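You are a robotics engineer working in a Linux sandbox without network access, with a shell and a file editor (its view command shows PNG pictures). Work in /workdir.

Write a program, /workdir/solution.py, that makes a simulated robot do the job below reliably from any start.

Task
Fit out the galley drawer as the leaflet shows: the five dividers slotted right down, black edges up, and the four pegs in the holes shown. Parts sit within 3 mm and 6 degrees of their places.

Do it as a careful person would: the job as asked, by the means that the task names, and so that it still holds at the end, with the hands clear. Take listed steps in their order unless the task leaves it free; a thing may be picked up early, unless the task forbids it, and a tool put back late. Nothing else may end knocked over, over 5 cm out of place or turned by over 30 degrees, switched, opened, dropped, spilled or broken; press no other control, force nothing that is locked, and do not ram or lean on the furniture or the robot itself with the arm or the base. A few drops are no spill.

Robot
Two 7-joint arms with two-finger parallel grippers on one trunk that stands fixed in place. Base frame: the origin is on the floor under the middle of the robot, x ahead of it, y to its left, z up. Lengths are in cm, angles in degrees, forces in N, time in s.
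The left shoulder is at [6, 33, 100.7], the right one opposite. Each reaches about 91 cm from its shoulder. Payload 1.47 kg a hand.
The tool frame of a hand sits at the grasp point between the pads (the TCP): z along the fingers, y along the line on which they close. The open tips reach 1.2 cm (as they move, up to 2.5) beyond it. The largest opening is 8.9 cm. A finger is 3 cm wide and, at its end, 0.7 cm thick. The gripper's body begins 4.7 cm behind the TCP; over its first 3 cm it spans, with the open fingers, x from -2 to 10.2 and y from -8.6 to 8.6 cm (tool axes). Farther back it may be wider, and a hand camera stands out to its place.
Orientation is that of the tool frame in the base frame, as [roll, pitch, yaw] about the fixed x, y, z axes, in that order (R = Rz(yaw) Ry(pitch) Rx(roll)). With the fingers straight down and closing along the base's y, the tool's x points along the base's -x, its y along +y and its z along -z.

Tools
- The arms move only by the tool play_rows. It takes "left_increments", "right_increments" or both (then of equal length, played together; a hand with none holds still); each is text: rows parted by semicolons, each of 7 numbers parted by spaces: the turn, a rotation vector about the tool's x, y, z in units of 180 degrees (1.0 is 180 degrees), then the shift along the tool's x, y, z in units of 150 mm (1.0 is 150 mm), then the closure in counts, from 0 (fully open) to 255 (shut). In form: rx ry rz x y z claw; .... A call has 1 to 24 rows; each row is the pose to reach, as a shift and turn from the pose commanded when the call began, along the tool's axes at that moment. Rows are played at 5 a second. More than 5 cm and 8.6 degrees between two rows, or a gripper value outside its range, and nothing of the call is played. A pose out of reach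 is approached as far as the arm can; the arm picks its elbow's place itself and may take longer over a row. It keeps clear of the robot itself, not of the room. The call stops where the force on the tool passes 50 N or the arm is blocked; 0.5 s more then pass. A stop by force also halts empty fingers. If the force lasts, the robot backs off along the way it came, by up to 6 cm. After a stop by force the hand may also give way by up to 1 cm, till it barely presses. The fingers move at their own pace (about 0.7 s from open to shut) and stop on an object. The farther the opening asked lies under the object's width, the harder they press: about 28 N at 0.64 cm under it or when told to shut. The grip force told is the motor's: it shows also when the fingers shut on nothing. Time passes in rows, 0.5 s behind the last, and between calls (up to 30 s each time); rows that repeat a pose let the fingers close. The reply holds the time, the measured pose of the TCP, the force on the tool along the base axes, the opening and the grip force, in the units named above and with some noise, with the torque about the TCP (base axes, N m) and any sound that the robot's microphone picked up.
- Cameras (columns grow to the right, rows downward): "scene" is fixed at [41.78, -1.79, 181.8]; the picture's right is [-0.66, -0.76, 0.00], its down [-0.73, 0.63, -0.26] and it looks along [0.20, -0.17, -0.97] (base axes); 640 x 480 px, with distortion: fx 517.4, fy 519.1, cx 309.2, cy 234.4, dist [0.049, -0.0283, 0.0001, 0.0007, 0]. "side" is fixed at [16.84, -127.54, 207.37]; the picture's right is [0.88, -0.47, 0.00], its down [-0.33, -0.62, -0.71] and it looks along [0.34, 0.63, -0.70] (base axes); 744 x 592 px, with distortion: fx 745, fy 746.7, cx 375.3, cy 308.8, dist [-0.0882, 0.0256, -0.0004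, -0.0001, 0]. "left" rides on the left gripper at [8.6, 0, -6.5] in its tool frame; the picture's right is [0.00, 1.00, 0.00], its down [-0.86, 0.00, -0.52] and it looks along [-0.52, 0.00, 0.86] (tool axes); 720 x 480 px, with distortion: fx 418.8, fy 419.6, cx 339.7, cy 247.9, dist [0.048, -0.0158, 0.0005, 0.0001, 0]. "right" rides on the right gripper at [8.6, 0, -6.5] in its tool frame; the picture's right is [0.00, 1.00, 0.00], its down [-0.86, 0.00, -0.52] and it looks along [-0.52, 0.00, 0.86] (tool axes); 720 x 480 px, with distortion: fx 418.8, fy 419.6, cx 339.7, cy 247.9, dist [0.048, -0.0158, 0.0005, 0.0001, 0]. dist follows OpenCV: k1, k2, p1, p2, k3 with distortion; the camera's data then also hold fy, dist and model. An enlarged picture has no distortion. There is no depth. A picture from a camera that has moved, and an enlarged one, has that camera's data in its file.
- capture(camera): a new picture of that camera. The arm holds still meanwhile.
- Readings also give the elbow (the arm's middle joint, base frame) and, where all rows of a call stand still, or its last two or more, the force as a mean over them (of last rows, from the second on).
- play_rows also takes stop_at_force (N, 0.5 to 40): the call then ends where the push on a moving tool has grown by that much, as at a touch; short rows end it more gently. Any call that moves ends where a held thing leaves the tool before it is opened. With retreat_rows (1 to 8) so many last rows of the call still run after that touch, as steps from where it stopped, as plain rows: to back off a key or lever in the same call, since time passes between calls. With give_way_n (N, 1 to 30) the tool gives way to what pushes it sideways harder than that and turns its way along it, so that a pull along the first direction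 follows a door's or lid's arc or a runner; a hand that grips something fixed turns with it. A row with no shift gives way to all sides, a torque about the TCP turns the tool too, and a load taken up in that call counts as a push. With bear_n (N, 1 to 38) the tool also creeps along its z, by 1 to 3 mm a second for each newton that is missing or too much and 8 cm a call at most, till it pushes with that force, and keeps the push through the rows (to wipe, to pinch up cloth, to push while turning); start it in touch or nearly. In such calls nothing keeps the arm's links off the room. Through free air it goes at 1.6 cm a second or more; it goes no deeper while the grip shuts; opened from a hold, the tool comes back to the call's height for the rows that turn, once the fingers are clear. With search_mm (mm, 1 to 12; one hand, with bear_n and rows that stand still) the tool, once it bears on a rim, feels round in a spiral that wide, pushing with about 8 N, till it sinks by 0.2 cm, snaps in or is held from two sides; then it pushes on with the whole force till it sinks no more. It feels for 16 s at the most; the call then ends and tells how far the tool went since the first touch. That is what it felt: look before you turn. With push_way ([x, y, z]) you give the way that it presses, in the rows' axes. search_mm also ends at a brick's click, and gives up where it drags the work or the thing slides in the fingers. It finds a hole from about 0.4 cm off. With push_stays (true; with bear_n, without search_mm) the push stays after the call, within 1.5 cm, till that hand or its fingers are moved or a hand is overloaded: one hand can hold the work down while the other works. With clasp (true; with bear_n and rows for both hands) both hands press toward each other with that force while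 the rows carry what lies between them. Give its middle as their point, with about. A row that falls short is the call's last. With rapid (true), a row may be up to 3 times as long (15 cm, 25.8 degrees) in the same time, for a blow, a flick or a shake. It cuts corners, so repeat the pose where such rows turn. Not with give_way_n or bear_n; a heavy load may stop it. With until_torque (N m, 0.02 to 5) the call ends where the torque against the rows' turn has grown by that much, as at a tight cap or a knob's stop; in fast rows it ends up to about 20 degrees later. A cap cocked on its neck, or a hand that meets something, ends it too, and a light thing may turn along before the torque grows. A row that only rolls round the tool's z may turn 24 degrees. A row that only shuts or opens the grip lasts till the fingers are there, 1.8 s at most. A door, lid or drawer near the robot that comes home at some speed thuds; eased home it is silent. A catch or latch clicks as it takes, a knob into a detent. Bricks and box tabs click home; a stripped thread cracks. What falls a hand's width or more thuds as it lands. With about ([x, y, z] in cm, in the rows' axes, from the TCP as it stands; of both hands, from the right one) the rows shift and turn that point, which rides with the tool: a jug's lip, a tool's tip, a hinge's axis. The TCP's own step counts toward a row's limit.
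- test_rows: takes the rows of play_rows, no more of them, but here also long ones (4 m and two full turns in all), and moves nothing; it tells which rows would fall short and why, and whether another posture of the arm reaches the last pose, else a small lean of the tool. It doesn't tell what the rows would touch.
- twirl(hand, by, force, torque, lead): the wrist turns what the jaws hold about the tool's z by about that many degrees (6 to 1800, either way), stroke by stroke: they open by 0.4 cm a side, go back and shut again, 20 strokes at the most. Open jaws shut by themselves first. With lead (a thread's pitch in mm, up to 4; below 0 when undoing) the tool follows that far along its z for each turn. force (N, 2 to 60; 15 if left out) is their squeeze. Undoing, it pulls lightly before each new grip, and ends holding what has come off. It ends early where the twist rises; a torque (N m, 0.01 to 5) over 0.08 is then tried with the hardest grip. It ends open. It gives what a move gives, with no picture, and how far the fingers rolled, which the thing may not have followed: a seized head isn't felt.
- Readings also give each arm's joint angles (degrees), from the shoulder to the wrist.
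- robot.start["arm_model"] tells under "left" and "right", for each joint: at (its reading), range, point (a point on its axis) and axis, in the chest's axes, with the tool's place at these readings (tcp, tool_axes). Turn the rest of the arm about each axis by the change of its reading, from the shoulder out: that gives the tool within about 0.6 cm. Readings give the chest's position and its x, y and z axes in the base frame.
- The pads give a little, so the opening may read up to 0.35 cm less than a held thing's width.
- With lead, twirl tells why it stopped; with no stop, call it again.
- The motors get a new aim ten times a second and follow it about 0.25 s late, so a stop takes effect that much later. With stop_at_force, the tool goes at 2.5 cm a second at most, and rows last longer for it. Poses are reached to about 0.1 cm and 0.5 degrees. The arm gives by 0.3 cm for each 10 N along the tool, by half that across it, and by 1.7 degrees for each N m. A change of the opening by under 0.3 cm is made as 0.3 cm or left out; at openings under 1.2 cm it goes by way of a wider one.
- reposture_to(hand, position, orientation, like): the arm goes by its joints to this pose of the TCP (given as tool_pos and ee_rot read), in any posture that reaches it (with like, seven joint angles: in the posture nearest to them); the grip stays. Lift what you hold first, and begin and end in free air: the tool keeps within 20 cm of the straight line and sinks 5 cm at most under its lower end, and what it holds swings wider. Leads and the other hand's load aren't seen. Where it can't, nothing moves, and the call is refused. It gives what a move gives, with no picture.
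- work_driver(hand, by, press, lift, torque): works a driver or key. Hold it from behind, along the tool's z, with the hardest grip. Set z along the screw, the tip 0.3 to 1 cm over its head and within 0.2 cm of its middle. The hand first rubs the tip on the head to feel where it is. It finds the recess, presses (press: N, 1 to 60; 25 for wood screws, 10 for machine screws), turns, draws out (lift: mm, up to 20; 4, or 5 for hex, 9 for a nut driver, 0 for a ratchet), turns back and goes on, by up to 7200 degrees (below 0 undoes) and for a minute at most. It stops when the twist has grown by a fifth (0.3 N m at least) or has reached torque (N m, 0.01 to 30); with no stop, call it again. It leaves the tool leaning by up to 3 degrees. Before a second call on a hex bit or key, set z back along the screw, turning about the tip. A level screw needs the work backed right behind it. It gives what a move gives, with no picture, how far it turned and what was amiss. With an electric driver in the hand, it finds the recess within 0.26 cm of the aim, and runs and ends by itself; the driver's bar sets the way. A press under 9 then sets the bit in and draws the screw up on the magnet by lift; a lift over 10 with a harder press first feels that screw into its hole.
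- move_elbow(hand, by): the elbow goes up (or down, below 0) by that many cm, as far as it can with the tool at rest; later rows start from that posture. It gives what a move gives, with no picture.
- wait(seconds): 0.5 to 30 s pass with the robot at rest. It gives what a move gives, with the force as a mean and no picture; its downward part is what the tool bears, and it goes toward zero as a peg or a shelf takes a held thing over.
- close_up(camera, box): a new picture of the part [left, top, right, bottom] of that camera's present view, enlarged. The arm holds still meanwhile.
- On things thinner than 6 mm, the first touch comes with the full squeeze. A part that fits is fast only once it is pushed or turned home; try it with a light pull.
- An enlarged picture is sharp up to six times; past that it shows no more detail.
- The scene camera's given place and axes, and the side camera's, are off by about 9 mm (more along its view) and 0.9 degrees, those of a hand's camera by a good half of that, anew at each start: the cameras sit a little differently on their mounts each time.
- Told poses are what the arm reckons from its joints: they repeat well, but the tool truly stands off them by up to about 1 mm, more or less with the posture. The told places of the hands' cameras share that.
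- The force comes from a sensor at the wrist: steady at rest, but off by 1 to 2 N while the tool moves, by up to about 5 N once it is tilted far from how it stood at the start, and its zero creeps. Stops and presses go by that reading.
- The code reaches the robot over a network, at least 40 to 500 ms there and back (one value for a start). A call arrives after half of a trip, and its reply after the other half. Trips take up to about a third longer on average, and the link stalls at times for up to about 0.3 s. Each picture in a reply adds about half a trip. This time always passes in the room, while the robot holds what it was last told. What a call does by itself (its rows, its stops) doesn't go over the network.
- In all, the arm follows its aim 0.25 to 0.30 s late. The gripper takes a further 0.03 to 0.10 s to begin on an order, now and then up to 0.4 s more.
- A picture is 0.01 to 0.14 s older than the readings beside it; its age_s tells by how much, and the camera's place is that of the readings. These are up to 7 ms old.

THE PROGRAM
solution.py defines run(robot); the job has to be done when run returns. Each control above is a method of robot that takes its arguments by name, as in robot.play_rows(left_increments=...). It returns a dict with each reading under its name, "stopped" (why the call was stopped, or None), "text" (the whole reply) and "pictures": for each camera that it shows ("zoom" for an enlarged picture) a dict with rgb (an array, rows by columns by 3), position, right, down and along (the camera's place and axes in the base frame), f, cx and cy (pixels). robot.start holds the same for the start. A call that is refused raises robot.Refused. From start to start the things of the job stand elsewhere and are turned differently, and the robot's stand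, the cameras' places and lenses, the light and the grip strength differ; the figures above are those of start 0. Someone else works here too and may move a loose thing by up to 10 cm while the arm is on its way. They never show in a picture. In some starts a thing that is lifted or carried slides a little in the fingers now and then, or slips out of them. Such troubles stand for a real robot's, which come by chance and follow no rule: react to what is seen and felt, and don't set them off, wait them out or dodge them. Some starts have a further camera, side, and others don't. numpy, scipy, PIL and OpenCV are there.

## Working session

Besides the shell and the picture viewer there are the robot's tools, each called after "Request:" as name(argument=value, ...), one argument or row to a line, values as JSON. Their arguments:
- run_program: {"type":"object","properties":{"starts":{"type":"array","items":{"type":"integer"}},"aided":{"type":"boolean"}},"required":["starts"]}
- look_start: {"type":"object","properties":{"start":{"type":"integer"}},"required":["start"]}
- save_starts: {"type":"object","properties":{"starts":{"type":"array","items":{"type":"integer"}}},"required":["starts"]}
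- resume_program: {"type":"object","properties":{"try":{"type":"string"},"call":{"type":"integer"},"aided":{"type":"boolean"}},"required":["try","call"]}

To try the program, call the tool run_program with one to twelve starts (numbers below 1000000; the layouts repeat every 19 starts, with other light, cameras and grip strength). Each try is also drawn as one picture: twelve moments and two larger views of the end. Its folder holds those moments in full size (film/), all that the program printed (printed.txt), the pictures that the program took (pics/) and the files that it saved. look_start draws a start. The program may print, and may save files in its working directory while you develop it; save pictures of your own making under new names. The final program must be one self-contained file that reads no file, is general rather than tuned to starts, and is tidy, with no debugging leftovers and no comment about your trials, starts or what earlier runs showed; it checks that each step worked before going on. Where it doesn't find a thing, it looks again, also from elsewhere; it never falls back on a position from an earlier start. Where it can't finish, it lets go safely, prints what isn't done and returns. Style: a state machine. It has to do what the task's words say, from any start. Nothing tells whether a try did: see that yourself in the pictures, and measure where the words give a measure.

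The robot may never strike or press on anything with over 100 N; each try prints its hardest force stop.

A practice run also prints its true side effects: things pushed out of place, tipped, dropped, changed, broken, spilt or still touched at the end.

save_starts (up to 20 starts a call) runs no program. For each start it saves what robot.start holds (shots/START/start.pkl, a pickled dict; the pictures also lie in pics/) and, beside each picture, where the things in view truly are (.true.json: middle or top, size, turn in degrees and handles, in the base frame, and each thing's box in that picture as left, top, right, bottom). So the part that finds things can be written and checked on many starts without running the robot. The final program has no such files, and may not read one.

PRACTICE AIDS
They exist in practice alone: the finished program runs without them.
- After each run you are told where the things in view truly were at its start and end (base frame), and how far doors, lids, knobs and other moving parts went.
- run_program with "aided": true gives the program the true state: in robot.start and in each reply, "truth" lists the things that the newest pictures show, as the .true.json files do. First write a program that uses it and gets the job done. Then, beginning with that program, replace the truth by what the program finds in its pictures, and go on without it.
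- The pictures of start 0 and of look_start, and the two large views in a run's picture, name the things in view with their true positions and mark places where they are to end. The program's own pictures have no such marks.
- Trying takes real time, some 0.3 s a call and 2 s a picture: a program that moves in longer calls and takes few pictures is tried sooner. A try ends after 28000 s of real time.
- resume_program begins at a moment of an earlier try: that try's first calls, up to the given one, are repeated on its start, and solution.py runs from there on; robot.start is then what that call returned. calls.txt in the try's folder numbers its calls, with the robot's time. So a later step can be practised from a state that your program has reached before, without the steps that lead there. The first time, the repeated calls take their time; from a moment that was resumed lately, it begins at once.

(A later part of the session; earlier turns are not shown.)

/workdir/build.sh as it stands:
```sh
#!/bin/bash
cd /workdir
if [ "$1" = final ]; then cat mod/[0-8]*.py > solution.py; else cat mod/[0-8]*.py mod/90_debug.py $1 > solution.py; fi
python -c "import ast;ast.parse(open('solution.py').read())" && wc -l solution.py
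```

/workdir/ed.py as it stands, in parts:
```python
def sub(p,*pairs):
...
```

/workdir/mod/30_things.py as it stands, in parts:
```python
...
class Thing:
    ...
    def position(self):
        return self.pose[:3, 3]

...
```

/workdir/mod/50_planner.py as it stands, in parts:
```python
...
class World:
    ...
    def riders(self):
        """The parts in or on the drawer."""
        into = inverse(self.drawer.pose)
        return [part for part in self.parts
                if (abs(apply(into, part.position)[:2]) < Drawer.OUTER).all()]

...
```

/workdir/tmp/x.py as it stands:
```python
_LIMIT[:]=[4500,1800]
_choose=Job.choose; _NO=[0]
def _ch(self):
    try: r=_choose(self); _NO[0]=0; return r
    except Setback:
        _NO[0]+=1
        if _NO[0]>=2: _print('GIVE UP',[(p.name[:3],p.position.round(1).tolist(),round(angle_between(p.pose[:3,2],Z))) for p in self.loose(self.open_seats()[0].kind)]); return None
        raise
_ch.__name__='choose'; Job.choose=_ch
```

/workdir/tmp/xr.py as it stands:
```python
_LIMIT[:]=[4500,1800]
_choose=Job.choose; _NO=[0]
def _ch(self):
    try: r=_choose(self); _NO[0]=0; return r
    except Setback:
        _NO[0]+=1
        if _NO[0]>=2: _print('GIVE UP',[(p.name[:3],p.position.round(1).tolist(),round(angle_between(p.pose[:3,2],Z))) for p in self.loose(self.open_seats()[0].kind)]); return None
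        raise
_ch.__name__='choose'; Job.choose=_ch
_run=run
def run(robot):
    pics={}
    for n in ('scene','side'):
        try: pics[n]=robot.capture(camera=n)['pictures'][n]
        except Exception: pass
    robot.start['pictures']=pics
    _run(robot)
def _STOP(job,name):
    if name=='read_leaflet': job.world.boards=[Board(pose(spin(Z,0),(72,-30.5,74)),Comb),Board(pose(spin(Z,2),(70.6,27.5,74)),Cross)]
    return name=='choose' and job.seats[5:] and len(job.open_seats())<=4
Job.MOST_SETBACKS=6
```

```bash
cd /workdir && sed -n 215,470p mod/40_vision.py
```

```text
            normal, gradient = prior.copy(), prior @ state
            for seen in sightings:
                errors, slopes = seen.errors(), np.zeros((len(seen.points), len(state)))
                by_camera, slopes[:, block[seen.thing]] = seen.slopes(freedoms[seen.thing][0])
                for key in [seen.view] + [seen.view.camera] * calibrate:
                    slopes[:, block[key]] = by_camera
                limit = np.maximum(softness * seen.radius, seen.noise)
                weighted = slopes.T / seen.noise ** 2 / (1 + (errors / limit) ** 2) ** 2
                normal += weighted @ slopes
                gradient += weighted @ errors
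            state = state - np.linalg.solve(normal, gradient)
            for thing, (pivot, _) in freedoms.items():
                thing.pose = pivot @ twist(state[block[thing]]) @ inverse(pivot) @ starts[thing]
            for view in views:
                view.slip = state[block[view]]
            for camera in cameras:
                camera.offset = state[block[camera]]
    for camera in cameras:
        camera.spread = 4 * inverse(normal)[block[camera], block[camera]]
    agreement = {}
    for thing in things:
        mine = [seen for seen in sightings if seen.thing is thing]
        counts = np.array([(seen.agreeing(), seen.expected) for seen in mine])
        agreement[thing] = Agreement(*counts.sum(0),
                                     (counts[:, 0] > np.maximum(counts[:, 1] / 2, 5)).sum())
    return agreement


class Agreement(namedtuple("Agreement", "count expected views")):
    """How many of a thing's visible edge samples lie on edges, and in how many views most do."""

    @property
    def share(self):
        return self.count / max(self.expected, 1)

    @property
    def good(self):
        return self.share > 0.55 and self.count >= 12

    @property
    def worth(self):
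        return self.count * (2 - 1 / max(self.share, 0.1))


def snap(views, thing, freedom, others=()):
    """Moves a thing, within its freedom, to where most of its edge samples lie on steps."""
    (pivot, tolerance), random = freedom, np.random.default_rng(0)
    edges = [view.visible_edges(thing, thing.screens(others)) for view in views]
    best = np.zeros((1, 6))
    for count, spread, width in ((1500, 1, 0.3), (400, 0.35, 0.25), (300, 0.12, 0.15)):
        trials = np.r_[best, best[random.integers(len(best), size=count)]
                       + random.normal(size=(count, 6)) * tolerance * spread]
        poses = pivot @ twist(trials) @ inverse(pivot) @ thing.pose
        scores = (sum(view.support(mine, poses, width) for view, mine in zip(views, edges))
                  - ((trials / tolerance) ** 2).sum(1))
        best = trials[np.argsort(-scores)[:10]]
    thing.pose = poses[scores.argmax()]


def measure(views, thing, others=(), reach=0.25):
    """Finds the pose of a thing that stands near where it is supposed to."""
    views = [view for view in views if view.faces(thing)] or views[:1]
    snap(views, thing, thing.freedom(), others)
    thing.agreement = fit(views, {thing: thing.freedom()}, others, reach)[thing]
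    return thing.agreement


class Scan:
    """Looks for patterns all over the table, in views laid onto level planes."""

    CELL = 0.3
    XS, YS = np.arange(46, 112, CELL), np.arange(-72, 72, CELL)

    def __init__(self, views, table, scenery):
        self.views, self.table, self.scenery, self.planes = views, table, scenery, {}

    def cue(self, name, height):
        """How dark, pale, orange or rust (orange in shade) each cell stands out, from 0 to 1."""
        if (name, height) not in self.planes:
            level = self.table + height
            cells = np.stack(np.broadcast_arrays(self.XS[:, None], self.YS, level), -1)
            total, count = 0, 0
            for view in self.views:
                pixels = np.ascontiguousarray(view.project(cells), np.float32)
                boxes = (self.scenery + view.robot_shape).corners()
                higher = boxes[boxes[..., 2].max(1) > level + 0.1]
                shown = cv2.remap(1 - view.cover(higher), pixels, None, cv2.INTER_NEAREST)
                channel = view.channels[{"dark": "light", "pale": "warm"}.get(name, name)]
                plane = cv2.remap(channel, pixels, None, cv2.INTER_LINEAR,
                                  borderMode=cv2.BORDER_REPLICATE)
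                wood = np.percentile(plane[shown > 0], 70) if shown.any() else 1
                if name == "dark":
                    plane = cv2.morphologyEx(plane, cv2.MORPH_BLACKHAT, np.ones((9, 9))) / 0.9
                elif name == "pale":
                    plane = (wood - plane) / 0.15
                else:
                    plane = cv2.morphologyEx(np.maximum(plane, wood), cv2.MORPH_TOPHAT,
                                             np.ones((15, 15))) / 0.22
                total, count = total + np.clip(plane, 0, 1) * shown, count + shown
            count = np.maximum(count, min(2, len(self.views)))
            self.planes[name, height] = (total / count).astype(np.float32)
        return self.planes[name, height]

    def candidates(self, kind, stances, most, least=0.3):
        """The likeliest places for a kind of thing, the best first."""
        shape, border, options = (len(self.XS), len(self.YS)), 90, []
        best, which = np.full(shape, -1, np.float32), np.zeros(shape, int)
        for stance in stances:
            planes = {(cue, z): np.pad(self.cue(cue, z), border)
                      for _, _, z, cue, _ in stance.marks}
            for turn in spin(Z, stance.turns):
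                score = np.zeros(shape, np.float32)
                for x, y, z, cue, weight in stance.marks:
                    i, j = (turn[:2, :2] @ (x, y) / self.CELL).round().astype(int) + border
                    score += weight * planes[cue, z][i:i + shape[0], j:j + shape[1]]
                which[score > best] = len(options)
                best = np.maximum(best, score)
                options.append((pose(turn) @ stance.rest, stance.play))
        best = cv2.GaussianBlur(best, (0, 0), 0.6)
        found = []
        peaks = np.argwhere((best > least) & (best == cv2.dilate(best, np.ones((7, 7)))))
        for i, j in sorted(peaks, key=lambda cell: -best[tuple(cell)]):
            rest, play = options[which[i, j]]
            thing = kind(shifted(rest, (self.XS[i], self.YS[j], self.table)), play)
            if all(length(thing.position - other.position) > 1.5 for other in found):
                found.append(thing)
            if len(found) == most:
                break
        return found


def lines_in_space(views, table, scenery, most=24):
    """The ends of straight edges above the table that several views show and nothing known has."""
    rays, found = [view.segments() for view in views], []
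    for (mine, view), (theirs, other) in permutations(zip(rays, views), 2):
        eye, baseline = view.frame[:3, 3], other.frame[:3, 3] - view.frame[:3, 3]
        normals = unit(np.cross(theirs[:, 0], theirs[:, 1]))
        depths = (normals @ baseline) / (mine @ normals.T + 1e-9)
        heights = eye[2] + depths * mine[..., 2:] - table
        i, j = np.nonzero(((heights > 0.3) & (heights < 12) & (depths > 0)).all(1))
        ends = eye + depths[i, :, j, None] * mine[i]
        span = length(ends[:, 1] - ends[:, 0], axis=1)
        middle = ends.mean(1) - other.frame[:3, 3]
        seen = (angle_between(theirs[j], middle[:, None]).max(1)
                < angle_between(theirs[j, 0], theirs[j, 1]))
        low = abs(ends[:, 1, 2] - ends[:, 0, 2]) < 0.6 * span
        found.append(ends[seen & low & (span > 4) & (span < 24)])
    ends = np.concatenate(found)
    ends = ends[(abs(ends.mean(1)[:, :2] - (78, 0)) < (30, 70)).all(1)]
    spans = length(ends[:, 1] - ends[:, 0], axis=1)
    scores = sum(view.contrast(ends) for view in views) * np.sqrt(spans)
    ends = ends[np.argsort(-scores)[:4000]]
    points = np.linspace(ends[:, 0], ends[:, 1], 5).reshape(-1, 3)
    gaps = POINT.gaps(scenery, pose(position=points), 1.0).reshape(5, -1)
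    ends, lines = ends[np.median(gaps, axis=0) > 0.25], []
    while len(ends) and len(lines) < most:
        lines.append(ends[0])
        off = length(np.cross(ends - ends[0, 0], unit(ends[0, 1] - ends[0, 0])), axis=2)
        ends = ends[off.max(1) > 0.7]
    return lines


def fallen_dividers(kinds, views, table, scenery, most=8):
    """The likeliest poses of dividers that lie anyhow, built on lines that may be long edges."""
    trials = []
    for ends in lines_in_space(views, table, scenery):
        along, span = unit(ends[1] - ends[0]), length(ends[1] - ends[0])
        widths = spin(along, np.arange(0, 360, 3)) @ frame_along(along)[:, 0]
        widths = widths[ends.mean(0)[2] + 5 * widths[:, 2] > table]
        scores = sum(view.contrast(ends + 4.95 * widths[:, None]) for view in views)
        peaks = np.flatnonzero((scores >= np.roll(scores, 1)) & (scores >= np.roll(scores, -1)))
        for width, kind, up, way in product(widths[peaks[np.argsort(-scores[peaks])[:3]]], kinds,
                                            (1, -1), (1, -1)):
            axes = frame_along(up * width, way * along)
            slack = max(kind.HALF_LENGTH - span / 2, 0) + 0.4
            if way > 0 or len(kind.alike) == 1:
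                middle = ends.mean(0) + 2.5 * width - 0.3 * axes[:, 1] * np.sign(axes[2, 1])
                thing = kind(pose(axes, middle), kind.LOOSE_PLAY)
                poses = thing.pose @ pose(position=np.arange(-slack, slack, 0.3)[:, None] * X)
                support = sum((view.support(view.visible_edges(thing, scenery), poses, 0.2)
                               for view in views if view.faces(thing)), np.zeros(len(poses)))
                thing.pose = poses[support.argmax()]
                trials.append((support.max(), thing))
    return [thing for _, thing in sorted(trials, key=lambda trial: -trial[0])[:most]]


def confirm(candidates, views, known=(), reaches=(0.25,)):
    """Those candidates that the views bear out, measured and apart; the surest first."""
    def set_slips(slips):
        for view, slip in zip(views, slips):
            view.slip = slip

    def same(thing, other):
        crossing = isinstance(thing, Divider) and abs(thing.pose[:3, 0] @ other.pose[:3, 0]) < 0.8
        return thing.boxes().gap(other.boxes()) < -thing.EXCESS - other.EXCESS and not crossing

    trials, found = [], []
    for candidate, reach in product(candidates, reaches):
        # Measured, then turned end for end and measured again, for as long as that helps.
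        frame, best = candidate.pose, 0.3
        for turn in range(5):
            set_slips(np.zeros((len(views), 6)))
            thing = type(candidate)(frame, candidate.play)
            share = measure(views, thing, known, reach).share
            trials.append((thing, [view.slip for view in views]))
            if len(thing.look_alikes()) == 1 or turn and share < best:
                break
            frame, best = thing.look_alikes()[1], max(best, share)
    set_slips(np.zeros((len(views), 6)))
    for thing, slips in sorted(trials, key=lambda trial: -trial[0].agreement.worth):
        rivals = found + [other for other in known if isinstance(other, Part)]
        if thing.agreement.good and not any(same(thing, other) for other in rivals):
            if not found:
                set_slips(slips)
            found.append(thing)
    return found


def search(kind, views, table, known=(), tries=3, reaches=(0.45, 0.8, 1.4), hints=()):
    """A large thing, wherever the views show it, or None."""
    candidates = Scan(views, table, joined(known)).candidates(kind, kind.stances, tries)
    return next(iter(confirm([*candidates, *hints], views, known, reaches)), None)


def calibrate_on(drawer, views, table):
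    """Solves for the cameras' errors from those views that show the drawer, and returns these.

    The plainest views go first; with what they tell, the others are matched more surely.
    """
    for least in (0.75, 0.66):
        usable = []
        for view in views:
            seen = search(Drawer, [view], table, hints=[drawer])
            if seen and seen.agreement.share > least and not apart(drawer.pose, seen.pose, 7, 10):
                frame = drawer.pose @ inverse(seen.pose) @ view.frame
                view.slip = untwist(inverse(view.told) @ frame) - view.camera.offset
                usable.append(view)
        if usable:
            freedom = drawer.freedom((4, 4, 0.25, 0.05, 0.05, 5))
            fit(usable, {drawer: freedom}, reach=0.3, calibrate=True)
    return usable


def settle_ends(views, peg, others):
    """Turns a peg end for end if its whole outline, and the end face in sight, fit better so."""
    trials = []
    for peg.pose in peg.look_alikes():
        worth, face = measure(views, peg, others).worth, PegFace(peg.pose)
        for view in views:
            edges = view.visible_edges(face, joined(others))
            worth += view.support(edges, face.pose[None], 0.08)[0]
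        trials.append((worth, peg.pose))
    peg.pose = max(trials, key=lambda trial: trial[0])[1]


def find_missing(views, table, known, hints):
```

```bash
cd /workdir && sed -n 470,520p mod/40_vision.py; sed -n 1,196p mod/10_geometry.py | grep -nE "def |class " ; cat ed.py; cat tmp/rd
```

```text
def find_missing(views, table, known, hints):
    """The parts that are not among the known things: first as they usually stand, then anyhow."""
    def missing(kind):
        return sum(type(thing) is kind for thing in things) < kind.COUNT

    things = list(known)
    for usual, family in product((True, False, False), ((Cross, Comb), (Peg,))):
        kinds = list(filter(missing, family))
        for view in views if kinds else ():
            view.explain(things)
        scan = Scan(views, table, joined(things))
        candidates = [part for part in hints if type(part) in kinds]
        for kind in kinds:
            candidates += scan.candidates(kind, kind.stances, 8)
        if Peg in kinds and not usual:
            candidates += [peg for group in Peg.tumbles for peg in scan.candidates(Peg, group, 3)]
        elif kinds and not usual:
            candidates += fallen_dividers(kinds, views, table, joined(things))
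        for part in confirm(candidates, views, things):
            if (part.agreement.views > 1 and part.agreement.share > (0.7 if usual else 0.6)
                    and part.boxes().gap(table_top(table) + joined(things), 4.0) < 3.5
                    and missing(type(part))):
                things.append(part)
    for view in views:
        view.explain([])
    for part in things[len(known):]:
        if type(part) is Peg and len(part.look_alikes()) > 1:
            settle_ends(views, part, [thing for thing in things if thing is not part])
    return things[len(known):]


def read_peg_holes(view, leaflet):
    """The holes that hold pegs in the leaflet's drawing from above, or None if it isn't clear."""
    def warmth(spots, shift):
        x, y = np.moveaxis(np.array(spots, float) * 0.341 + shift, -1, 0)
        points = apply(leaflet.pose @ Leaflet.SHEET, np.stack([0 * x, -13.56 - x, 7.0 + y], -1))
        return view.values("warm", view.project(points))

    holes = np.array(Drawer.HOLES)
    walls = [(-16.6, y) for y in range(-9, 10, 2)] + [(x, 11.4) for x in range(-15, -4)]
    floor = list(product((-15.2, -11.75, -8.25, -4.8), (-9.8, -6, -2, 2, 6, 9.8)))
    shift = max(product(np.arange(-1, 1, 0.04), repeat=2), key=lambda shift: (
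        warmth(holes, shift).mean() + warmth(walls, shift).mean()
        - 2 * warmth(floor, shift).mean()))
    filled = warmth(holes[:, None] + 0.75 * ring(12)[:, :2], shift).mean(1)
    order = np.argsort(-filled)
    if filled[order[3]] - filled[order[4]] < max(0.04, filled[order[4]] - filled[order[-1]]):
        return None
    return sorted((Drawer.HOLES[k] for k in order[:4]), key=lambda hole: (-hole[1], hole[0]))


5:where no single grasp serves both ends. The job itself is the state machine in class Job.
28:class Setback(Exception):
33:    def __init__(self, message, spot=None):
38:class DeadEnd(Setback):
44:class Refusal(Setback):
48:class Slip(Setback):
51:    def __init__(self, part, spot):
58:def unit(v):
62:def dot(a, b):
66:def times(matrix, v):
70:def grid(*values):
75:def transposed(matrix):
79:def spin(axis, angle):
86:def angle_about(axis, a, b):
92:def angle_between(a, b):
96:def pose(rotation=np.eye(3), position=(0, 0, 0)):
103:def apply(frame, points):
109:def shifted(frame, by):
113:def twist(x):
118:def untwist(frame):
122:def apart(a, b, shift, turn):
128:def frame_along(axis, beside=Z):
135:class Boxes:
138:    def __init__(self, frames=np.zeros((0, 4, 4)), halves=np.zeros((0, 3))):
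142:    def spanning(cls, *spans):
147:    def __add__(self, other):
151:    def at(self, frame):
154:    def corners(self):
158:    def edge_points(self, count):
163:    def gaps(self, others, poses=np.eye(4)[None], enough=3.0):
181:    def gap(self, others, enough=3.0):
184:    def hide(self, eye, points, shrink=0.04):
def sub(p,*pairs):
    p='/workdir/mod/'+[f for f in __import__('os').listdir('/workdir/mod') if f.startswith(p)][0]
    s=open(p).read()
    for a,b in pairs:
        if isinstance(a,tuple):
            i=s.index(a[0]); j=s.index(a[1],i) if a[1] else len(s); s=s[:i]+b+s[j:]
        else:
            assert s.count(a)==1,(a,s.count(a)); s=s.replace(a,b)
    open(p,'w').write(s)
export OMP_NUM_THREADS=1 OPENBLAS_NUM_THREADS=1
(python tmp/dry.py 0 2 > tmp/o1 2>&1 &  python tmp/dry.py 1 2 > tmp/o2 2>&1; wait); cat tmp/o1 tmp/o2 | sort -k3,4 -k1n | sed 's/  */ /g; s/\[ /[/g; s/ \]/]/g' > tmp/o3; grep -E "FAIL|JUMP|UNREACH|Err|DRAG|SET_|ROOM" tmp/o3; echo double $(grep -c "H H" tmp/o3) single $(grep -c " H " tmp/o3) of $(wc -l < tmp/o3)
```

```bash
cd /workdir && sed -n 105,196p mod/10_geometry.py; grep -n "missing#" runs/033_start106/log.txt | sed 's/peg\[[^]]*\] t[0-9]* [0-9/]*//g; s/\[[0-9, ]*\] //; s/  */ /g' | cut -c1-300
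```

```text
    origin = frame[:, None, :3, 3] if frame.ndim > 2 else frame[:3, 3]
    return np.asarray(points, float) @ transposed(frame[..., :3, :3]) + origin


def shifted(frame, by):
    return pose(position=by) @ frame


def twist(x):
    """The pose for a shift (x[:3]) and a rotation vector (x[3:]), or a stack of them."""
    return pose(spin(unit(x[..., 3:]), length(x[..., 3:], axis=-1)), x[..., :3])


def untwist(frame):
    return np.r_[frame[:3, 3], Rotation.from_matrix(frame[:3, :3]).as_rotvec(degrees=True)]


def apart(a, b, shift, turn):
    """Whether two poses differ by more than this."""
    between = untwist(inverse(a) @ b)
    return length(between[:3]) > shift or length(between[3:]) > turn


def frame_along(axis, beside=Z):
    """Axes whose z is `axis` and whose x is as near to `beside` as can be."""
    z = unit(np.asarray(axis, float))
    y = unit(np.cross(z, beside + np.array([1e-4, 0, 2e-4])))
    return np.stack([np.cross(y, z), y, z], -1)


class Boxes:
    """A set of oriented boxes: the shape of a thing, of a hand or of all that is in the way."""

    def __init__(self, frames=np.zeros((0, 4, 4)), halves=np.zeros((0, 3))):
        self.frames, self.halves = frames, halves

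    @classmethod
    def spanning(cls, *spans):
        """Boxes from (x0, x1, y0, y1, z0, z1)."""
        spans = np.array(spans, float).reshape(-1, 3, 2)
        return cls(pose(position=spans.mean(2)), abs(spans[..., 1] - spans[..., 0]) / 2)

    def __add__(self, other):
        return Boxes(np.concatenate([self.frames, other.frames]),
                     np.concatenate([self.halves, other.halves]))

    def at(self, frame):
        return Boxes(frame @ self.frames, self.halves)

    def corners(self):
        local = grid((-1, 1), (-1, 1), (-1, 1)) * self.halves[:, None]
        return local @ transposed(self.frames[:, :3, :3]) + self.frames[:, None, :3, 3]

    def edge_points(self, count):
        pairs = [(k, k | bit) for k in range(8) for bit in (1, 2, 4) if not k & bit]
        ends = self.corners()[:, pairs]
        return np.linspace(ends[:, :, 0], ends[:, :, 1], count).reshape(-1, 3)

    def gaps(self, others, poses=np.eye(4)[None], enough=3.0):
        """For each pose of these boxes their least gap to `others`, counted up to `enough`."""
        least = np.full(len(poses), enough)
        into = inverse(others.frames)
        for first in range(0, len(poses), 500):
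            frames = poses[first:first + 500, None] @ self.frames
            middles = np.tensordot(frames[..., 3], into[:, :3], (2, 2))
            away = length(np.maximum(abs(middles) - others.halves, 0), axis=-1)
            p, i, j = np.nonzero(away < length(self.halves, axis=1)[:, None] + enough)
            mine = transposed((into[j] @ frames[p, i])[:, :3, :3])
            crossed = np.cross(mine[:, :, None], np.eye(3)).reshape(-1, 9, 3)
            axes = np.concatenate([mine, np.broadcast_to(np.eye(3), mine.shape), unit(crossed)], 1)
            split = (abs(times(axes, middles[p, i, j])) - times(abs(axes), others.halves[j])
                     - times(abs(axes @ transposed(mine)), self.halves[i]))
            split[length(axes, axis=2) < 0.5] = -np.inf
            np.minimum.at(least, first + p, split.max(1))
        return least

    def gap(self, others, enough=3.0):
        return self.gaps(others, enough=enough)[0]

    def hide(self, eye, points, shrink=0.04):
        """Which of the points lie behind a box as seen from `eye`."""
        into = inverse(self.frames)
        start = into[:, :3, :3] @ np.ascontiguousarray(points.T) + into[:, :3, 3:]
        way = times(into, np.r_[eye, 1])[:, :3, None] - start + 1e-9
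        halves = np.copysign(self.halves[..., None] - shrink, way)
        enter, leave = ((-halves - start) / way).max(1), ((halves - start) / way).min(1)
        return ((enter < leave) & (leave > 0) & (leave < 1)).any(0)


POINT = Boxes.spanning(np.zeros(6))


87: 879.3 missing#7 12s com[ 70.5 -11.1 78. ] t0 181/236/5 cro[ 67.2 -14.9 78. ] t0 136/168/3 com[ 71.1 -12.2 76.8] t1 163/229/5 cro[66.2 -2.9 77.9] t2 161/227/4 cro[66.7 -8.9 77.9] t1 137/194/3 
144: 992.0 missing#15 104s 
157:1052.0 missing#21 147s 
187:1133.6 missing#27 208s 
220:1217.3 missing#33 169s com[ 70.4 -25.6 76.1] t90 1198/1957/29
287:1362.8 missing#40 56s com[ 70.4 -25.6 76.1] t90 501/833/10
381:1526.9 missing#47 109s 
394:1585.2 missing#53 112s com[ 70.4 -25.8 76.1] t90 905/1282/18
462:1732.3 missing#60 55s com[ 70.4 -25.7 76.2] t89 701/1028/14
529:1871.3 missing#67 52s com[ 70.4 -25.8 76.2] t89 712/1032/14
```

```bash
cd /workdir && cat > tmp/e1.py <<'E'
from ed import sub
sub('50', ("""        return part.upright and abs(part.position[2] - self.table - 2.9) < 0.25
""","""        return (part.upright and abs(part.position[2] - self.table - 2.9) < 0.25
                and part not in self.riders())
"""))
E
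PYTHONPATH=. python tmp/e1.py && ./build.sh tmp/xr.py
```

```text
2796 solution.py
```

Request:
resume_program(
  try="027_start106",
  call=360,
)

```text
start 106: the program ran to its end; ended at 1332 s after 268 calls; force stops 0; side effects: none; picture: runs/034_start106/film.png
truly, at the start (base frame, cm): galley drawer middle [73.2, -5.2, 77.9], turned -87.0 degrees; cross divider middle [70.4, 32.5, 76.9], turned 2.0 degrees; cross divider middle [70.6, 27.5, 76.9], turned 2.0 degrees; cross divider middle [70.8, 22.5, 76.9], turned 2.0 degrees; comb divider middle [72.0, -28.0, 76.9], turned 0.0 degrees; comb divider middle [72.0, -33.0, 76.9], turned 0.0 degrees; bowl peg middle [55.4, -34.5, 77.5], turned 95.0 degrees; bowl peg middle [71.1, -44.8, 77.5], turned -168.0 degrees; bowl peg middle [76.2, -48.3, 77.5], turned -99.0 degrees; bowl peg middle [89.4, -34.6, 77.5], turned 107.0 degrees; parts board middle [72.0, -33.5, 74.9], turned -90.0 degrees
truly, at the end (base frame, cm): galley drawer middle [62.7, -4.8, 77.9], turned -85.0 degrees; cross divider middle [64.7, -14.6, 78.1], turned 5.0 degrees; cross divider middle [64.2, -8.6, 78.1], turned 5.0 degrees; cross divider middle [63.6, -2.7, 78.1], turned 5.0 degrees; comb divider middle [60.8, -11.3, 78.1], turned -85.0 degrees; comb divider middle [67.9, -10.7, 78.1], turned -85.0 degrees; bowl peg middle [55.4, -34.5, 77.5], turned 95.0 degrees; bowl peg middle [71.1, -44.8, 77.5], turned -168.0 degrees; bowl peg middle [76.2, -48.3, 77.5], turned -99.0 degrees; bowl peg middle [89.4, -34.6, 77.5], turned 107.0 degrees
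882s choose: no comb can be brought to its place
END t=1332 cpu=221 setbacks=5 open=4
```

```bash
cd /workdir && G='STATE (pick|hand_over|set_down|move|drag|insert)|missing|!!|SLIP|STOP' ./st 34 106
```

```text
 882.2 missing#7 14s v18-22 com[70.5 -11.1 78.] t1 182/237/5 com[71.1 -12. 76.9] t1 174/243/5 cro[66.2 -2.9 78.] t2 164/227/4 cro[67.2 -14.9 78.] t0 130/168/3 cro[66.7 -8.5 78.] t10 140/172/3
 882.2 !! choose: no comb can be brought to its place
 922.3 missing#12 16s v23-27 cro[66.7 -8.9 78.] t1 123/146/3 com[70.4 -25.7 76.] t91 102/121/3
 922.3 STATE drag right [6. -0.08] cost 4.9 tool [-12. 0. 1.92] [0. -0. -1.] W0.0+0.0 GRAZE [70.4 -25.7 76.] t91
 960.9 STOP play_rows stopped in row 6 (right hand): the force on the tool changed by as much as was asked; the commanded pose now lies on the row's line, as far along as the tool got
1046.0 missing#18 47s v31-45 com[71.7 -25.7 76.1] t91 412/595/10
1046.0 STATE move_drawer left [-3. 0.] cost 3.3 tool [-5. -12.15 6.49] [0. -0. -1.] W2.7+1.4 [66.5 -5. 74.] t0
1191.7 missing#25 25s v51-65 com[71.7 -25.7 76.2] t91 449/610/9 
1191.7 STATE pick right comb at (6.38, -3.6) cost 11.3 tool [9.36 2.13 -0.] [0.26 -0.97 0.] W5.0+1.4 GRAZE [71.7 -25.7 76.2] t91
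1245.9 STATE hand_over
1285.4 STATE insert
1331.8 !! Not done: peg at (-13.5, 4)
1331.8 !! Not done: peg at (-6.5, 4)
1331.8 !! Not done: peg at (-13.5, -4)
1331.8 !! Not done: peg at (-6.5, -4)
```

```bash
cd /workdir && ./lg 34 106 "STATE drag" 0 14; ls runs/034_start106/film
```

```text
 922.3 STATE drag right [6. -0.08] cost 4.9 tool [-12. 0. 1.92] [0. -0. -1.] W0.0+0.0 GRAZE [70.4 -25.7 76.] t91
 942.7 grip right 0 -> 0.0 [0.5 -0.4 -0.6]
 945.2 repose right True [72. -23. 102.] dq 1 w 0.0
 947.5 repose right True [58. -26. 85.] dq 1 w 0.0
 947.5 repose right True [58. -26. 85.] dq 1 w 0.0
 948.9 fit#13 [28, 29, 30] comb 92/94/2 d=[-0.18 0.35 0.21 -1.85 -0.06 0.09]
 951.9 slide right True to [58.42 -25.57 85.39] err [0. -0.08 0.] rot 0.36 F [0.5 -0.1 -0.5] w 0.0 slack 18.6
 958.8 slide right True to [58.42 -25.57 78.19] err [0. 0.06 0.] rot 0.45 F [0.4 -0.6 -0.3] w 0.0 slack 19.5
 960.9 STOP play_rows stopped in row 6 (right hand): the force on the tool changed by as much as was asked; the commanded pose now lies on the row's line, as far along as the tool got
 960.9 slide right False to [64.42 -25.59 78.19] err [-4.07 0.01 0.07] rot 0.10 F [0.3 -0.2 -0.2] w 0.0 slack 17.6
 964.8 slide right True to [60.35 -25.58 85.46] err [-0.01 0.02 -0.08] rot 0.00 F [0.7 -0.2 -0.4] w 0.0 slack 16.7
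 964.8 STATE find_parts
 967.4 repose right True [35. -43. 101.] dq 0 w 0.0
 971.1 repose left True [56. 29. 103.] dq 1 w 8.88
 975.7 repose left True [35. 43. 101.] dq 1 w 8.88
00_742s.png
01_745s.png
02_786s.png
03_828s.png
04_864s.png
05_952s.png
06_968s.png
07_1079s.png
08_1107s.png
09_1166s.png
10_1293s.png
11_1332s.png
```

```bash
cd /workdir && (nohup bash tmp/rd > tmp/rd.out 2>&1 &) ; ./build.sh tmp/x.py; cat tmp/x.py | head -3; rm -rf runs/033_start106/pics runs/033_start106/fits.pkl
```

```text
2784 solution.py
_LIMIT[:]=[4500,1800]
_choose=Job.choose; _NO=[0]
def _ch(self):
```

Request:
run_program(
  starts=[117,118,119,120,121,122,123,124,125,126,127,128],
)

```text
start 117: the program ran to its end; ended at 847 s after 467 calls; force stops 0; side effects: none; picture: runs/035_start117/film.png
truly, at the start (base frame, cm): galley drawer middle [72.9, 5.8, 77.9], turned -93.0 degrees; cross divider middle [75.2, 42.6, 76.9], turned 13.0 degrees; cross divider middle [76.3, 37.7, 76.9], turned 13.0 degrees; cross divider middle [77.4, 32.8, 76.9], turned 13.0 degrees; comb divider middle [73.9, -17.3, 76.9], turned 2.0 degrees; comb divider middle [74.0, -22.3, 76.9], turned 2.0 degrees; bowl peg middle [60.6, -38.7, 77.5], turned 99.0 degrees; bowl peg middle [68.7, -34.6, 77.5], turned 67.0 degrees; bowl peg middle [76.1, -35.3, 77.5], turned -95.0 degrees; bowl peg middle [80.1, -40.6, 77.5], turned 25.0 degrees
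truly, at the end (base frame, cm): galley drawer middle [71.5, 6.0, 77.9], turned -93.0 degrees; cross divider middle [72.1, -4.0, 78.1], turned -3.0 degrees; cross divider middle [72.4, 2.0, 78.1], turned -3.0 degrees; cross divider middle [72.7, 8.0, 78.1], turned -3.0 degrees; comb divider middle [68.7, -0.1, 78.1], turned -93.0 degrees; comb divider middle [75.9, -0.5, 78.1], turned -93.0 degrees; bowl peg middle [77.1, 19.3, 78.1], turned 172.0 degrees; bowl peg middle [76.8, 12.3, 78.1], turned 139.0 degrees; bowl peg middle [69.2, 19.7, 78.1], turned -7.0 degrees; bowl peg middle [68.9, 12.7, 78.1], turned 113.0 degrees
END t=846 cpu=183 setbacks=0 open=0

start 118: the program ran to its end; ended at 804 s after 487 calls; force stops 0; side effects: none; picture: runs/035_start118/film.png
truly, at the start (base frame, cm): galley drawer middle [68.6, 6.2, 77.9], turned -84.0 degrees; cross divider middle [74.4, 40.7, 76.9], turned -3.0 degrees; cross divider middle [74.1, 35.7, 76.9], turned -3.0 degrees; cross divider middle [73.9, 30.7, 76.9], turned -3.0 degrees; comb divider middle [72.0, -18.0, 76.9], turned 0.0 degrees; comb divider middle [72.0, -23.0, 76.9], turned 0.0 degrees; bowl peg middle [69.4, -43.1, 77.5], turned 146.0 degrees; bowl peg middle [55.8, -24.0, 77.5], turned -137.0 degrees; bowl peg middle [88.9, -27.2, 77.5], turned 24.0 degrees; bowl peg middle [80.6, -39.8, 77.5], turned -65.0 degrees; parts board middle [72.0, -23.5, 74.9], turned -90.0 degrees
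truly, at the end (base frame, cm): galley drawer middle [67.1, 6.0, 77.9], turned -83.0 degrees; cross divider middle [68.7, 2.1, 78.1], turned 7.0 degrees; cross divider middle [69.3, -3.8, 78.1], turned 7.0 degrees; cross divider middle [68.0, 8.1, 78.1], turned 7.0 degrees; comb divider middle [65.4, -0.7, 78.1], turned -84.0 degrees; comb divider middle [72.6, 0.2, 78.1], turned -84.0 degrees; bowl peg middle [71.3, 13.0, 78.1], turned -116.0 degrees; bowl peg middle [70.5, 20.0, 78.1], turned -55.0 degrees; bowl peg middle [63.4, 12.1, 78.1], turned 121.0 degrees; bowl peg middle [62.6, 19.0, 78.1], turned 32.0 degrees
END t=804 cpu=189 setbacks=0 open=0

start 119: the program ran to its end; ended at 891 s after 501 calls; force stops 0; side effects: none; picture: runs/035_start119/film.png
truly, at the start (base frame, cm): galley drawer middle [73.1, 10.7, 77.9], turned -84.0 degrees; cross divider middle [74.7, 44.2, 76.9], turned -1.0 degrees; cross divider middle [74.7, 39.2, 76.9], turned -1.0 degrees; cross divider middle [74.6, 34.2, 76.9], turned -1.0 degrees; comb divider middle [72.0, -13.0, 76.9], turned 0.0 degrees; comb divider middle [72.0, -18.0, 76.9], turned 0.0 degrees; bowl peg middle [56.5, -15.6, 77.5], turned 46.0 degrees; bowl peg middle [65.2, -30.9, 75.0], turned -179.0 degrees; bowl peg middle [69.9, -30.9, 77.5], turned -139.0 degrees; bowl peg middle [90.7, -24.6, 77.5], turned -167.0 degrees; parts board middle [72.0, -18.5, 74.9], turned -90.0 degrees
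truly, at the end (base frame, cm): galley drawer middle [71.6, 10.6, 77.9], turned -84.0 degrees; cross divider middle [72.5, 12.7, 78.1], turned 5.0 degrees; cross divider middle [73.0, 6.7, 78.1], turned 5.0 degrees; cross divider middle [73.6, 0.7, 78.1], turned 5.0 degrees; comb divider middle [76.8, 4.7, 78.1], turned -85.0 degrees; comb divider middle [69.6, 4.0, 78.1], turned -85.0 degrees; bowl peg middle [75.3, 24.5, 78.1], turned 7.0 degrees; bowl peg middle [68.1, 16.8, 78.1], turned -29.0 degrees; bowl peg middle [76.0, 17.5, 78.1], turned -74.0 degrees; bowl peg middle [67.3, 23.8, 78.1], turned -71.0 degrees
END t=890 cpu=246 setbacks=0 open=0

start 120: the program ran to its end; ended at 909 s after 532 calls; force stops 0; side effects: none; picture: runs/035_start120/film.png
truly, at the start (base frame, cm): galley drawer middle [70.6, 10.3, 77.9], turned -84.0 degrees; cross divider middle [74.2, 48.1, 76.9], turned -15.0 degrees; cross divider middle [72.9, 43.3, 76.9], turned -15.0 degrees; cross divider middle [71.6, 38.4, 76.9], turned -15.0 degrees; comb divider middle [72.0, -13.0, 76.9], turned 0.0 degrees; comb divider middle [72.0, -18.0, 76.9], turned 0.0 degrees; bowl peg middle [56.2, -26.3, 77.5], turned 4.0 degrees; bowl peg middle [65.6, -33.6, 77.5], turned -154.0 degrees; bowl peg middle [86.3, -32.0, 77.5], turned -63.0 degrees; bowl peg middle [91.9, -17.9, 77.5], turned -143.0 degrees; parts board middle [72.0, -18.5, 74.9], turned -90.0 degrees
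truly, at the end (base frame, cm): galley drawer middle [69.1, 10.4, 77.9], turned -86.0 degrees; cross divider middle [70.0, 12.5, 78.1], turned 4.0 degrees; cross divider middle [70.4, 6.5, 78.1], turned 4.0 degrees; cross divider middle [70.8, 0.5, 78.1], turned 4.0 degrees; comb divider middle [67.0, 3.9, 78.1], turned -86.0 degrees; comb divider middle [74.2, 4.5, 78.1], turned -86.0 degrees; bowl peg middle [73.1, 24.3, 78.1], turned 144.0 degrees; bowl peg middle [73.7, 17.3, 78.1], turned -75.0 degrees; bowl peg middle [65.2, 23.7, 78.1], turned 31.0 degrees; bowl peg middle [65.7, 16.7, 78.1], turned -49.0 degrees
END t=908 cpu=199 setbacks=0 open=0

start 121: the program ran to its end; ended at 962 s after 493 calls; force stops 0; side effects: none; picture: runs/035_start121/film.png
truly, at the start (base frame, cm): galley drawer middle [67.9, 11.0, 77.9], turned -88.0 degrees; cross divider middle [75.9, 48.5, 76.9], turned -28.0 degrees; cross divider middle [73.6, 44.1, 76.9], turned -28.0 degrees; cross divider middle [71.2, 39.7, 76.9], turned -28.0 degrees; comb divider middle [72.0, -13.0, 76.9], turned 0.0 degrees; comb divider middle [72.0, -18.0, 76.9], turned 0.0 degrees; bowl peg middle [57.5, -25.0, 77.5], turned 13.0 degrees; bowl peg middle [66.9, -31.4, 77.5], turned -54.0 degrees; bowl peg middle [83.3, -34.8, 77.5], turned 134.0 degrees; bowl peg middle [79.3, -29.0, 77.5], turned 4.0 degrees
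truly, at the end (base frame, cm): galley drawer middle [66.4, 10.9, 77.9], turned -87.0 degrees; cross divider middle [67.4, 13.0, 78.1], turned 3.0 degrees; cross divider middle [67.7, 7.0, 78.1], turned 3.0 degrees; cross divider middle [68.0, 1.0, 78.1], turned 3.0 degrees; comb divider middle [64.2, 4.4, 78.1], turned -87.0 degrees; comb divider middle [71.4, 4.8, 78.1], turned -87.0 degrees; bowl peg middle [70.7, 24.7, 78.1], turned 90.0 degrees; bowl peg middle [71.1, 17.6, 78.1], turned 23.0 degrees; bowl peg middle [63.1, 17.3, 78.1], turned -133.0 degrees; bowl peg middle [62.7, 24.2, 78.1], turned 98.0 degrees
END t=960 cpu=190 setbacks=0 open=0

start 122: the program ran to its end; ended at 775 s after 471 calls; force stops 0; side effects: none; picture: runs/035_start122/film.png
truly, at the start (base frame, cm): galley drawer middle [70.9, -0.4, 77.9], turned -87.0 degrees; cross divider middle [75.0, 38.4, 76.9], turned -3.0 degrees; cross divider middle [74.8, 33.4, 76.9], turned -3.0 degrees; cross divider middle [74.6, 28.5, 76.9], turned -3.0 degrees; comb divider middle [72.0, -23.0, 76.9], turned 0.0 degrees; comb divider middle [72.0, -28.0, 76.9], turned 0.0 degrees; bowl peg middle [56.3, -26.0, 77.5], turned -164.0 degrees; bowl peg middle [65.7, -40.3, 77.5], turned -49.0 degrees; bowl peg middle [75.1, -39.9, 77.5], turned 96.0 degrees; bowl peg middle [92.6, -31.4, 77.5], turned -63.0 degrees; parts board middle [72.0, -28.5, 74.9], turned -90.0 degrees
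truly, at the end (base frame, cm): galley drawer middle [69.5, -0.6, 77.9], turned -87.0 degrees; cross divider middle [70.5, 1.4, 78.1], turned 3.0 degrees; cross divider middle [70.7, -4.5, 78.1], turned 3.0 degrees; cross divider middle [71.0, -10.6, 78.1], turned 3.0 degrees; comb divider middle [67.3, -7.1, 78.1], turned -87.0 degrees; comb divider middle [74.4, -6.7, 78.1], turned -87.0 degrees; bowl peg middle [73.9, 13.2, 78.1], turned -87.0 degrees; bowl peg middle [74.2, 6.1, 78.1], turned 14.0 degrees; bowl peg middle [65.9, 12.8, 78.1], turned -171.0 degrees; bowl peg middle [66.2, 5.8, 78.1], turned 45.0 degrees
END t=774 cpu=186 setbacks=0 open=0

start 123: the program ran to its end; ended at 813 s after 455 calls; force stops 0; side effects: none; picture: runs/035_start123/film.png
truly, at the start (base frame, cm): galley drawer middle [67.8, -2.7, 77.9], turned -91.0 degrees; cross divider middle [70.3, 33.3, 76.9], turned 16.0 degrees; cross divider middle [71.7, 28.5, 76.9], turned 16.0 degrees; cross divider middle [73.0, 23.7, 76.9], turned 16.0 degrees; comb divider middle [69.8, -29.5, 76.9], turned -9.0 degrees; comb divider middle [69.0, -34.5, 76.9], turned -9.0 degrees; bowl peg middle [77.3, -50.9, 77.5], turned 48.0 degrees; bowl peg middle [65.1, -40.2, 78.3], turned -99.0 degrees; bowl peg middle [69.5, -47.9, 75.0], turned 171.0 degrees; bowl peg middle [85.1, -29.8, 77.5], turned 46.0 degrees; parts board middle [71.7, 28.5, 74.9], turned -74.0 degrees
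truly, at the end (base frame, cm): galley drawer middle [67.8, -2.7, 77.9], turned -91.0 degrees; cross divider middle [68.7, -12.7, 78.1], turned -1.0 degrees; cross divider middle [68.8, -6.7, 78.1], turned -1.0 degrees; cross divider middle [68.9, -0.7, 78.1], turned -1.0 degrees; comb divider middle [65.2, -9.0, 78.1], turned -91.0 degrees; comb divider middle [72.4, -9.1, 78.1], turned -91.0 degrees; bowl peg middle [72.9, 3.8, 78.1], turned 134.0 degrees; bowl peg middle [73.0, 10.8, 78.1], turned -25.0 degrees; bowl peg middle [64.9, 3.8, 78.1], turned 101.0 degrees; bowl peg middle [65.0, 10.9, 78.1], turned 135.0 degrees; parts board middle [68.9, -35.0, 74.9], turned -99.0 degrees
END t=812 cpu=191 setbacks=0 open=0

start 124: the program ran to its end; ended at 781 s after 484 calls; force stops 0; side effects: none; picture: runs/035_start124/film.png
truly, at the start (base frame, cm): galley drawer middle [73.6, -5.3, 77.9], turned -7.0 degrees; cross divider middle [68.0, 27.8, 76.9], turned -1.0 degrees; cross divider middle [68.0, 22.8, 76.9], turned -1.0 degrees; cross divider middle [67.9, 17.8, 76.9], turned -1.0 degrees; comb divider middle [73.6, -27.6, 76.9], turned -7.0 degrees; comb divider middle [73.0, -32.6, 76.9], turned -7.0 degrees; bowl peg middle [61.6, -47.4, 77.5], turned 81.0 degrees; bowl peg middle [68.9, -53.5, 77.5], turned -21.0 degrees; bowl peg middle [74.9, -50.3, 77.5], turned 21.0 degrees; bowl peg middle [92.1, -43.4, 77.5], turned -148.0 degrees; parts board middle [72.9, -33.1, 74.9], turned -97.0 degrees; parts board middle [68.0, 22.8, 74.9], turned -91.0 degrees
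truly, at the end (base frame, cm): galley drawer middle [72.2, -5.6, 77.9], turned -7.0 degrees; cross divider middle [76.3, -5.0, 78.1], turned -97.0 degrees; cross divider middle [70.4, -4.3, 78.1], turned -97.0 degrees; cross divider middle [82.3, -5.7, 78.1], turned 83.0 degrees; comb divider middle [78.2, -8.8, 78.1], turned -7.0 degrees; comb divider middle [79.1, -1.7, 78.1], turned -7.0 degrees; bowl peg middle [59.4, 1.0, 78.1], turned 89.0 degrees; bowl peg middle [66.4, 0.2, 78.1], turned -13.0 degrees; bowl peg middle [58.5, -6.9, 78.1], turned 29.0 degrees; bowl peg middle [65.5, -7.7, 78.1], turned -155.0 degrees
END t=781 cpu=187 setbacks=0 open=0

start 125: the program ran to its end; ended at 790 s after 498 calls; force stops 0; side effects: none; picture: runs/035_start125/film.png
truly, at the start (base frame, cm): galley drawer middle [73.2, -5.2, 77.9], turned -87.0 degrees; cross divider middle [70.4, 32.5, 76.9], turned 2.0 degrees; cross divider middle [70.6, 27.5, 76.9], turned 2.0 degrees; cross divider middle [70.8, 22.5, 76.9], turned 2.0 degrees; comb divider middle [72.0, -28.0, 76.9], turned 0.0 degrees; comb divider middle [72.0, -33.0, 76.9], turned 0.0 degrees; bowl peg middle [55.4, -34.6, 77.5], turned 95.0 degrees; bowl peg middle [71.1, -44.8, 77.5], turned -168.0 degrees; bowl peg middle [76.2, -48.3, 77.5], turned -99.0 degrees; bowl peg middle [89.3, -34.6, 77.5], turned 107.0 degrees; parts board middle [72.0, -33.5, 74.9], turned -90.0 degrees
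truly, at the end (base frame, cm): galley drawer middle [71.7, -5.3, 77.9], turned -87.0 degrees; cross divider middle [73.2, -15.2, 78.1], turned 3.0 degrees; cross divider middle [73.0, -9.2, 78.1], turned 3.0 degrees; cross divider middle [72.7, -3.2, 78.1], turned 3.0 degrees; comb divider middle [69.5, -11.8, 78.1], turned -87.0 degrees; comb divider middle [76.7, -11.4, 78.1], turned -87.0 degrees; bowl peg middle [76.0, 8.5, 78.1], turned -171.0 degrees; bowl peg middle [76.3, 1.5, 78.1], turned -90.0 degrees; bowl peg middle [68.0, 8.0, 78.1], turned 9.0 degrees; bowl peg middle [68.4, 1.0, 78.1], turned -160.0 degrees
END t=790 cpu=183 setbacks=0 open=0

start 126: the program ran to its end; ended at 930 s after 546 calls; force stops 0; side effects: none; picture: runs/035_start126/film.png
truly, at the start (base frame, cm): galley drawer middle [73.5, 10.6, 77.9], turned -95.0 degrees; cross divider middle [75.8, 48.2, 76.9], turned -14.0 degrees; cross divider middle [74.6, 43.3, 76.9], turned -14.0 degrees; cross divider middle [73.3, 38.5, 76.9], turned -14.0 degrees; comb divider middle [72.0, -13.0, 76.9], turned 0.0 degrees; comb divider middle [72.0, -18.0, 76.9], turned 0.0 degrees; bowl peg middle [60.2, -37.2, 77.5], turned 104.0 degrees; bowl peg middle [55.4, -22.6, 77.5], turned -126.0 degrees; bowl peg middle [71.1, -37.2, 77.5], turned -95.0 degrees; bowl peg middle [88.2, -29.4, 77.5], turned -141.0 degrees
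truly, at the end (base frame, cm): galley drawer middle [72.0, 10.8, 77.9], turned -95.0 degrees; cross divider middle [73.2, 12.7, 78.1], turned -5.0 degrees; cross divider middle [72.7, 6.7, 78.1], turned -5.0 degrees; cross divider middle [72.2, 0.8, 78.1], turned -5.0 degrees; comb divider middle [76.1, 4.0, 78.1], turned -95.0 degrees; comb divider middle [68.9, 4.7, 78.1], turned -95.0 degrees; bowl peg middle [77.6, 16.9, 78.1], turned 157.0 degrees; bowl peg middle [78.1, 23.9, 78.1], turned -176.0 degrees; bowl peg middle [70.2, 24.6, 78.1], turned -10.0 degrees; bowl peg middle [69.6, 17.6, 78.1], turned -60.0 degrees
369s pick: comb slip
END t=929 cpu=220 setbacks=1 open=0

start 127: the program ran to its end; ended at 934 s after 528 calls; force stops 0; side effects: none; picture: runs/035_start127/film.png
truly, at the start (base frame, cm): galley drawer middle [70.9, 1.0, 77.9], turned -81.0 degrees; cross divider middle [72.4, 39.7, 76.9], turned -20.0 degrees; cross divider middle [70.7, 35.0, 76.9], turned -20.0 degrees; cross divider middle [69.0, 30.3, 76.9], turned -20.0 degrees; comb divider middle [72.0, -23.0, 76.9], turned 0.0 degrees; comb divider middle [72.0, -28.0, 76.9], turned 0.0 degrees; bowl peg middle [60.3, -41.3, 77.5], turned -133.0 degrees; bowl peg middle [58.0, -36.2, 77.5], turned 133.0 degrees; bowl peg middle [68.9, -38.3, 77.5], turned -10.0 degrees; bowl peg middle [88.0, -39.7, 77.5], turned 148.0 degrees
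truly, at the end (base frame, cm): galley drawer middle [69.5, 0.8, 77.9], turned -82.0 degrees; cross divider middle [70.2, 3.0, 78.1], turned 8.0 degrees; cross divider middle [71.1, -3.0, 78.1], turned 8.0 degrees; cross divider middle [71.9, -8.9, 78.1], turned 8.0 degrees; comb divider middle [67.8, -5.9, 78.1], turned -82.0 degrees; comb divider middle [75.0, -4.8, 78.1], turned -82.0 degrees; bowl peg middle [73.6, 8.0, 78.1], turned -50.0 degrees; bowl peg middle [72.5, 14.9, 78.1], turned -114.0 degrees; bowl peg middle [64.6, 13.8, 78.1], turned 88.0 degrees; bowl peg middle [65.7, 6.9, 78.1], turned -115.0 degrees; parts board middle [70.7, 35.0, 74.9], turned -110.0 degrees
END t=933 cpu=193 setbacks=0 open=0

start 128: the program ran to its end; ended at 761 s after 487 calls; force stops 0; side effects: none; picture: runs/035_start128/film.png
truly, at the start (base frame, cm): galley drawer middle [72.1, 1.2, 77.9], turned -90.0 degrees; cross divider middle [68.7, 36.3, 76.9], turned 0.0 degrees; cross divider middle [68.8, 31.3, 76.9], turned 0.0 degrees; cross divider middle [68.8, 26.3, 76.9], turned 0.0 degrees; comb divider middle [72.8, -21.9, 76.9], turned -2.0 degrees; comb divider middle [72.6, -26.9, 76.9], turned -2.0 degrees; bowl peg middle [53.7, -27.1, 77.5], turned -145.0 degrees; bowl peg middle [57.0, -40.9, 77.5], turned -91.0 degrees; bowl peg middle [74.2, -46.7, 77.5], turned 14.0 degrees; bowl peg middle [91.5, -37.3, 77.5], turned -1.0 degrees; parts board middle [72.6, -27.4, 74.9], turned -92.0 degrees; parts board middle [68.8, 31.3, 74.9], turned -90.0 degrees
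truly, at the end (base frame, cm): galley drawer middle [70.4, 0.8, 77.9], turned -90.0 degrees; cross divider middle [71.4, -9.1, 78.1], turned 0.0 degrees; cross divider middle [71.5, 2.9, 78.1], turned 0.0 degrees; cross divider middle [71.5, -3.1, 78.1], turned 0.0 degrees; comb divider middle [67.9, -5.4, 78.1], turned -90.0 degrees; comb divider middle [75.0, -5.5, 78.1], turned -90.0 degrees; bowl peg middle [75.5, 14.3, 78.1], turned -56.0 degrees; bowl peg middle [75.5, 7.4, 78.1], turned -2.0 degrees; bowl peg middle [67.5, 14.4, 78.1], turned 119.0 degrees; bowl peg middle [67.5, 7.3, 78.1], turned 89.0 degrees; parts board middle [68.8, 31.3, 74.9], turned -90.0 degrees
END t=761 cpu=187 setbacks=0 open=0
```

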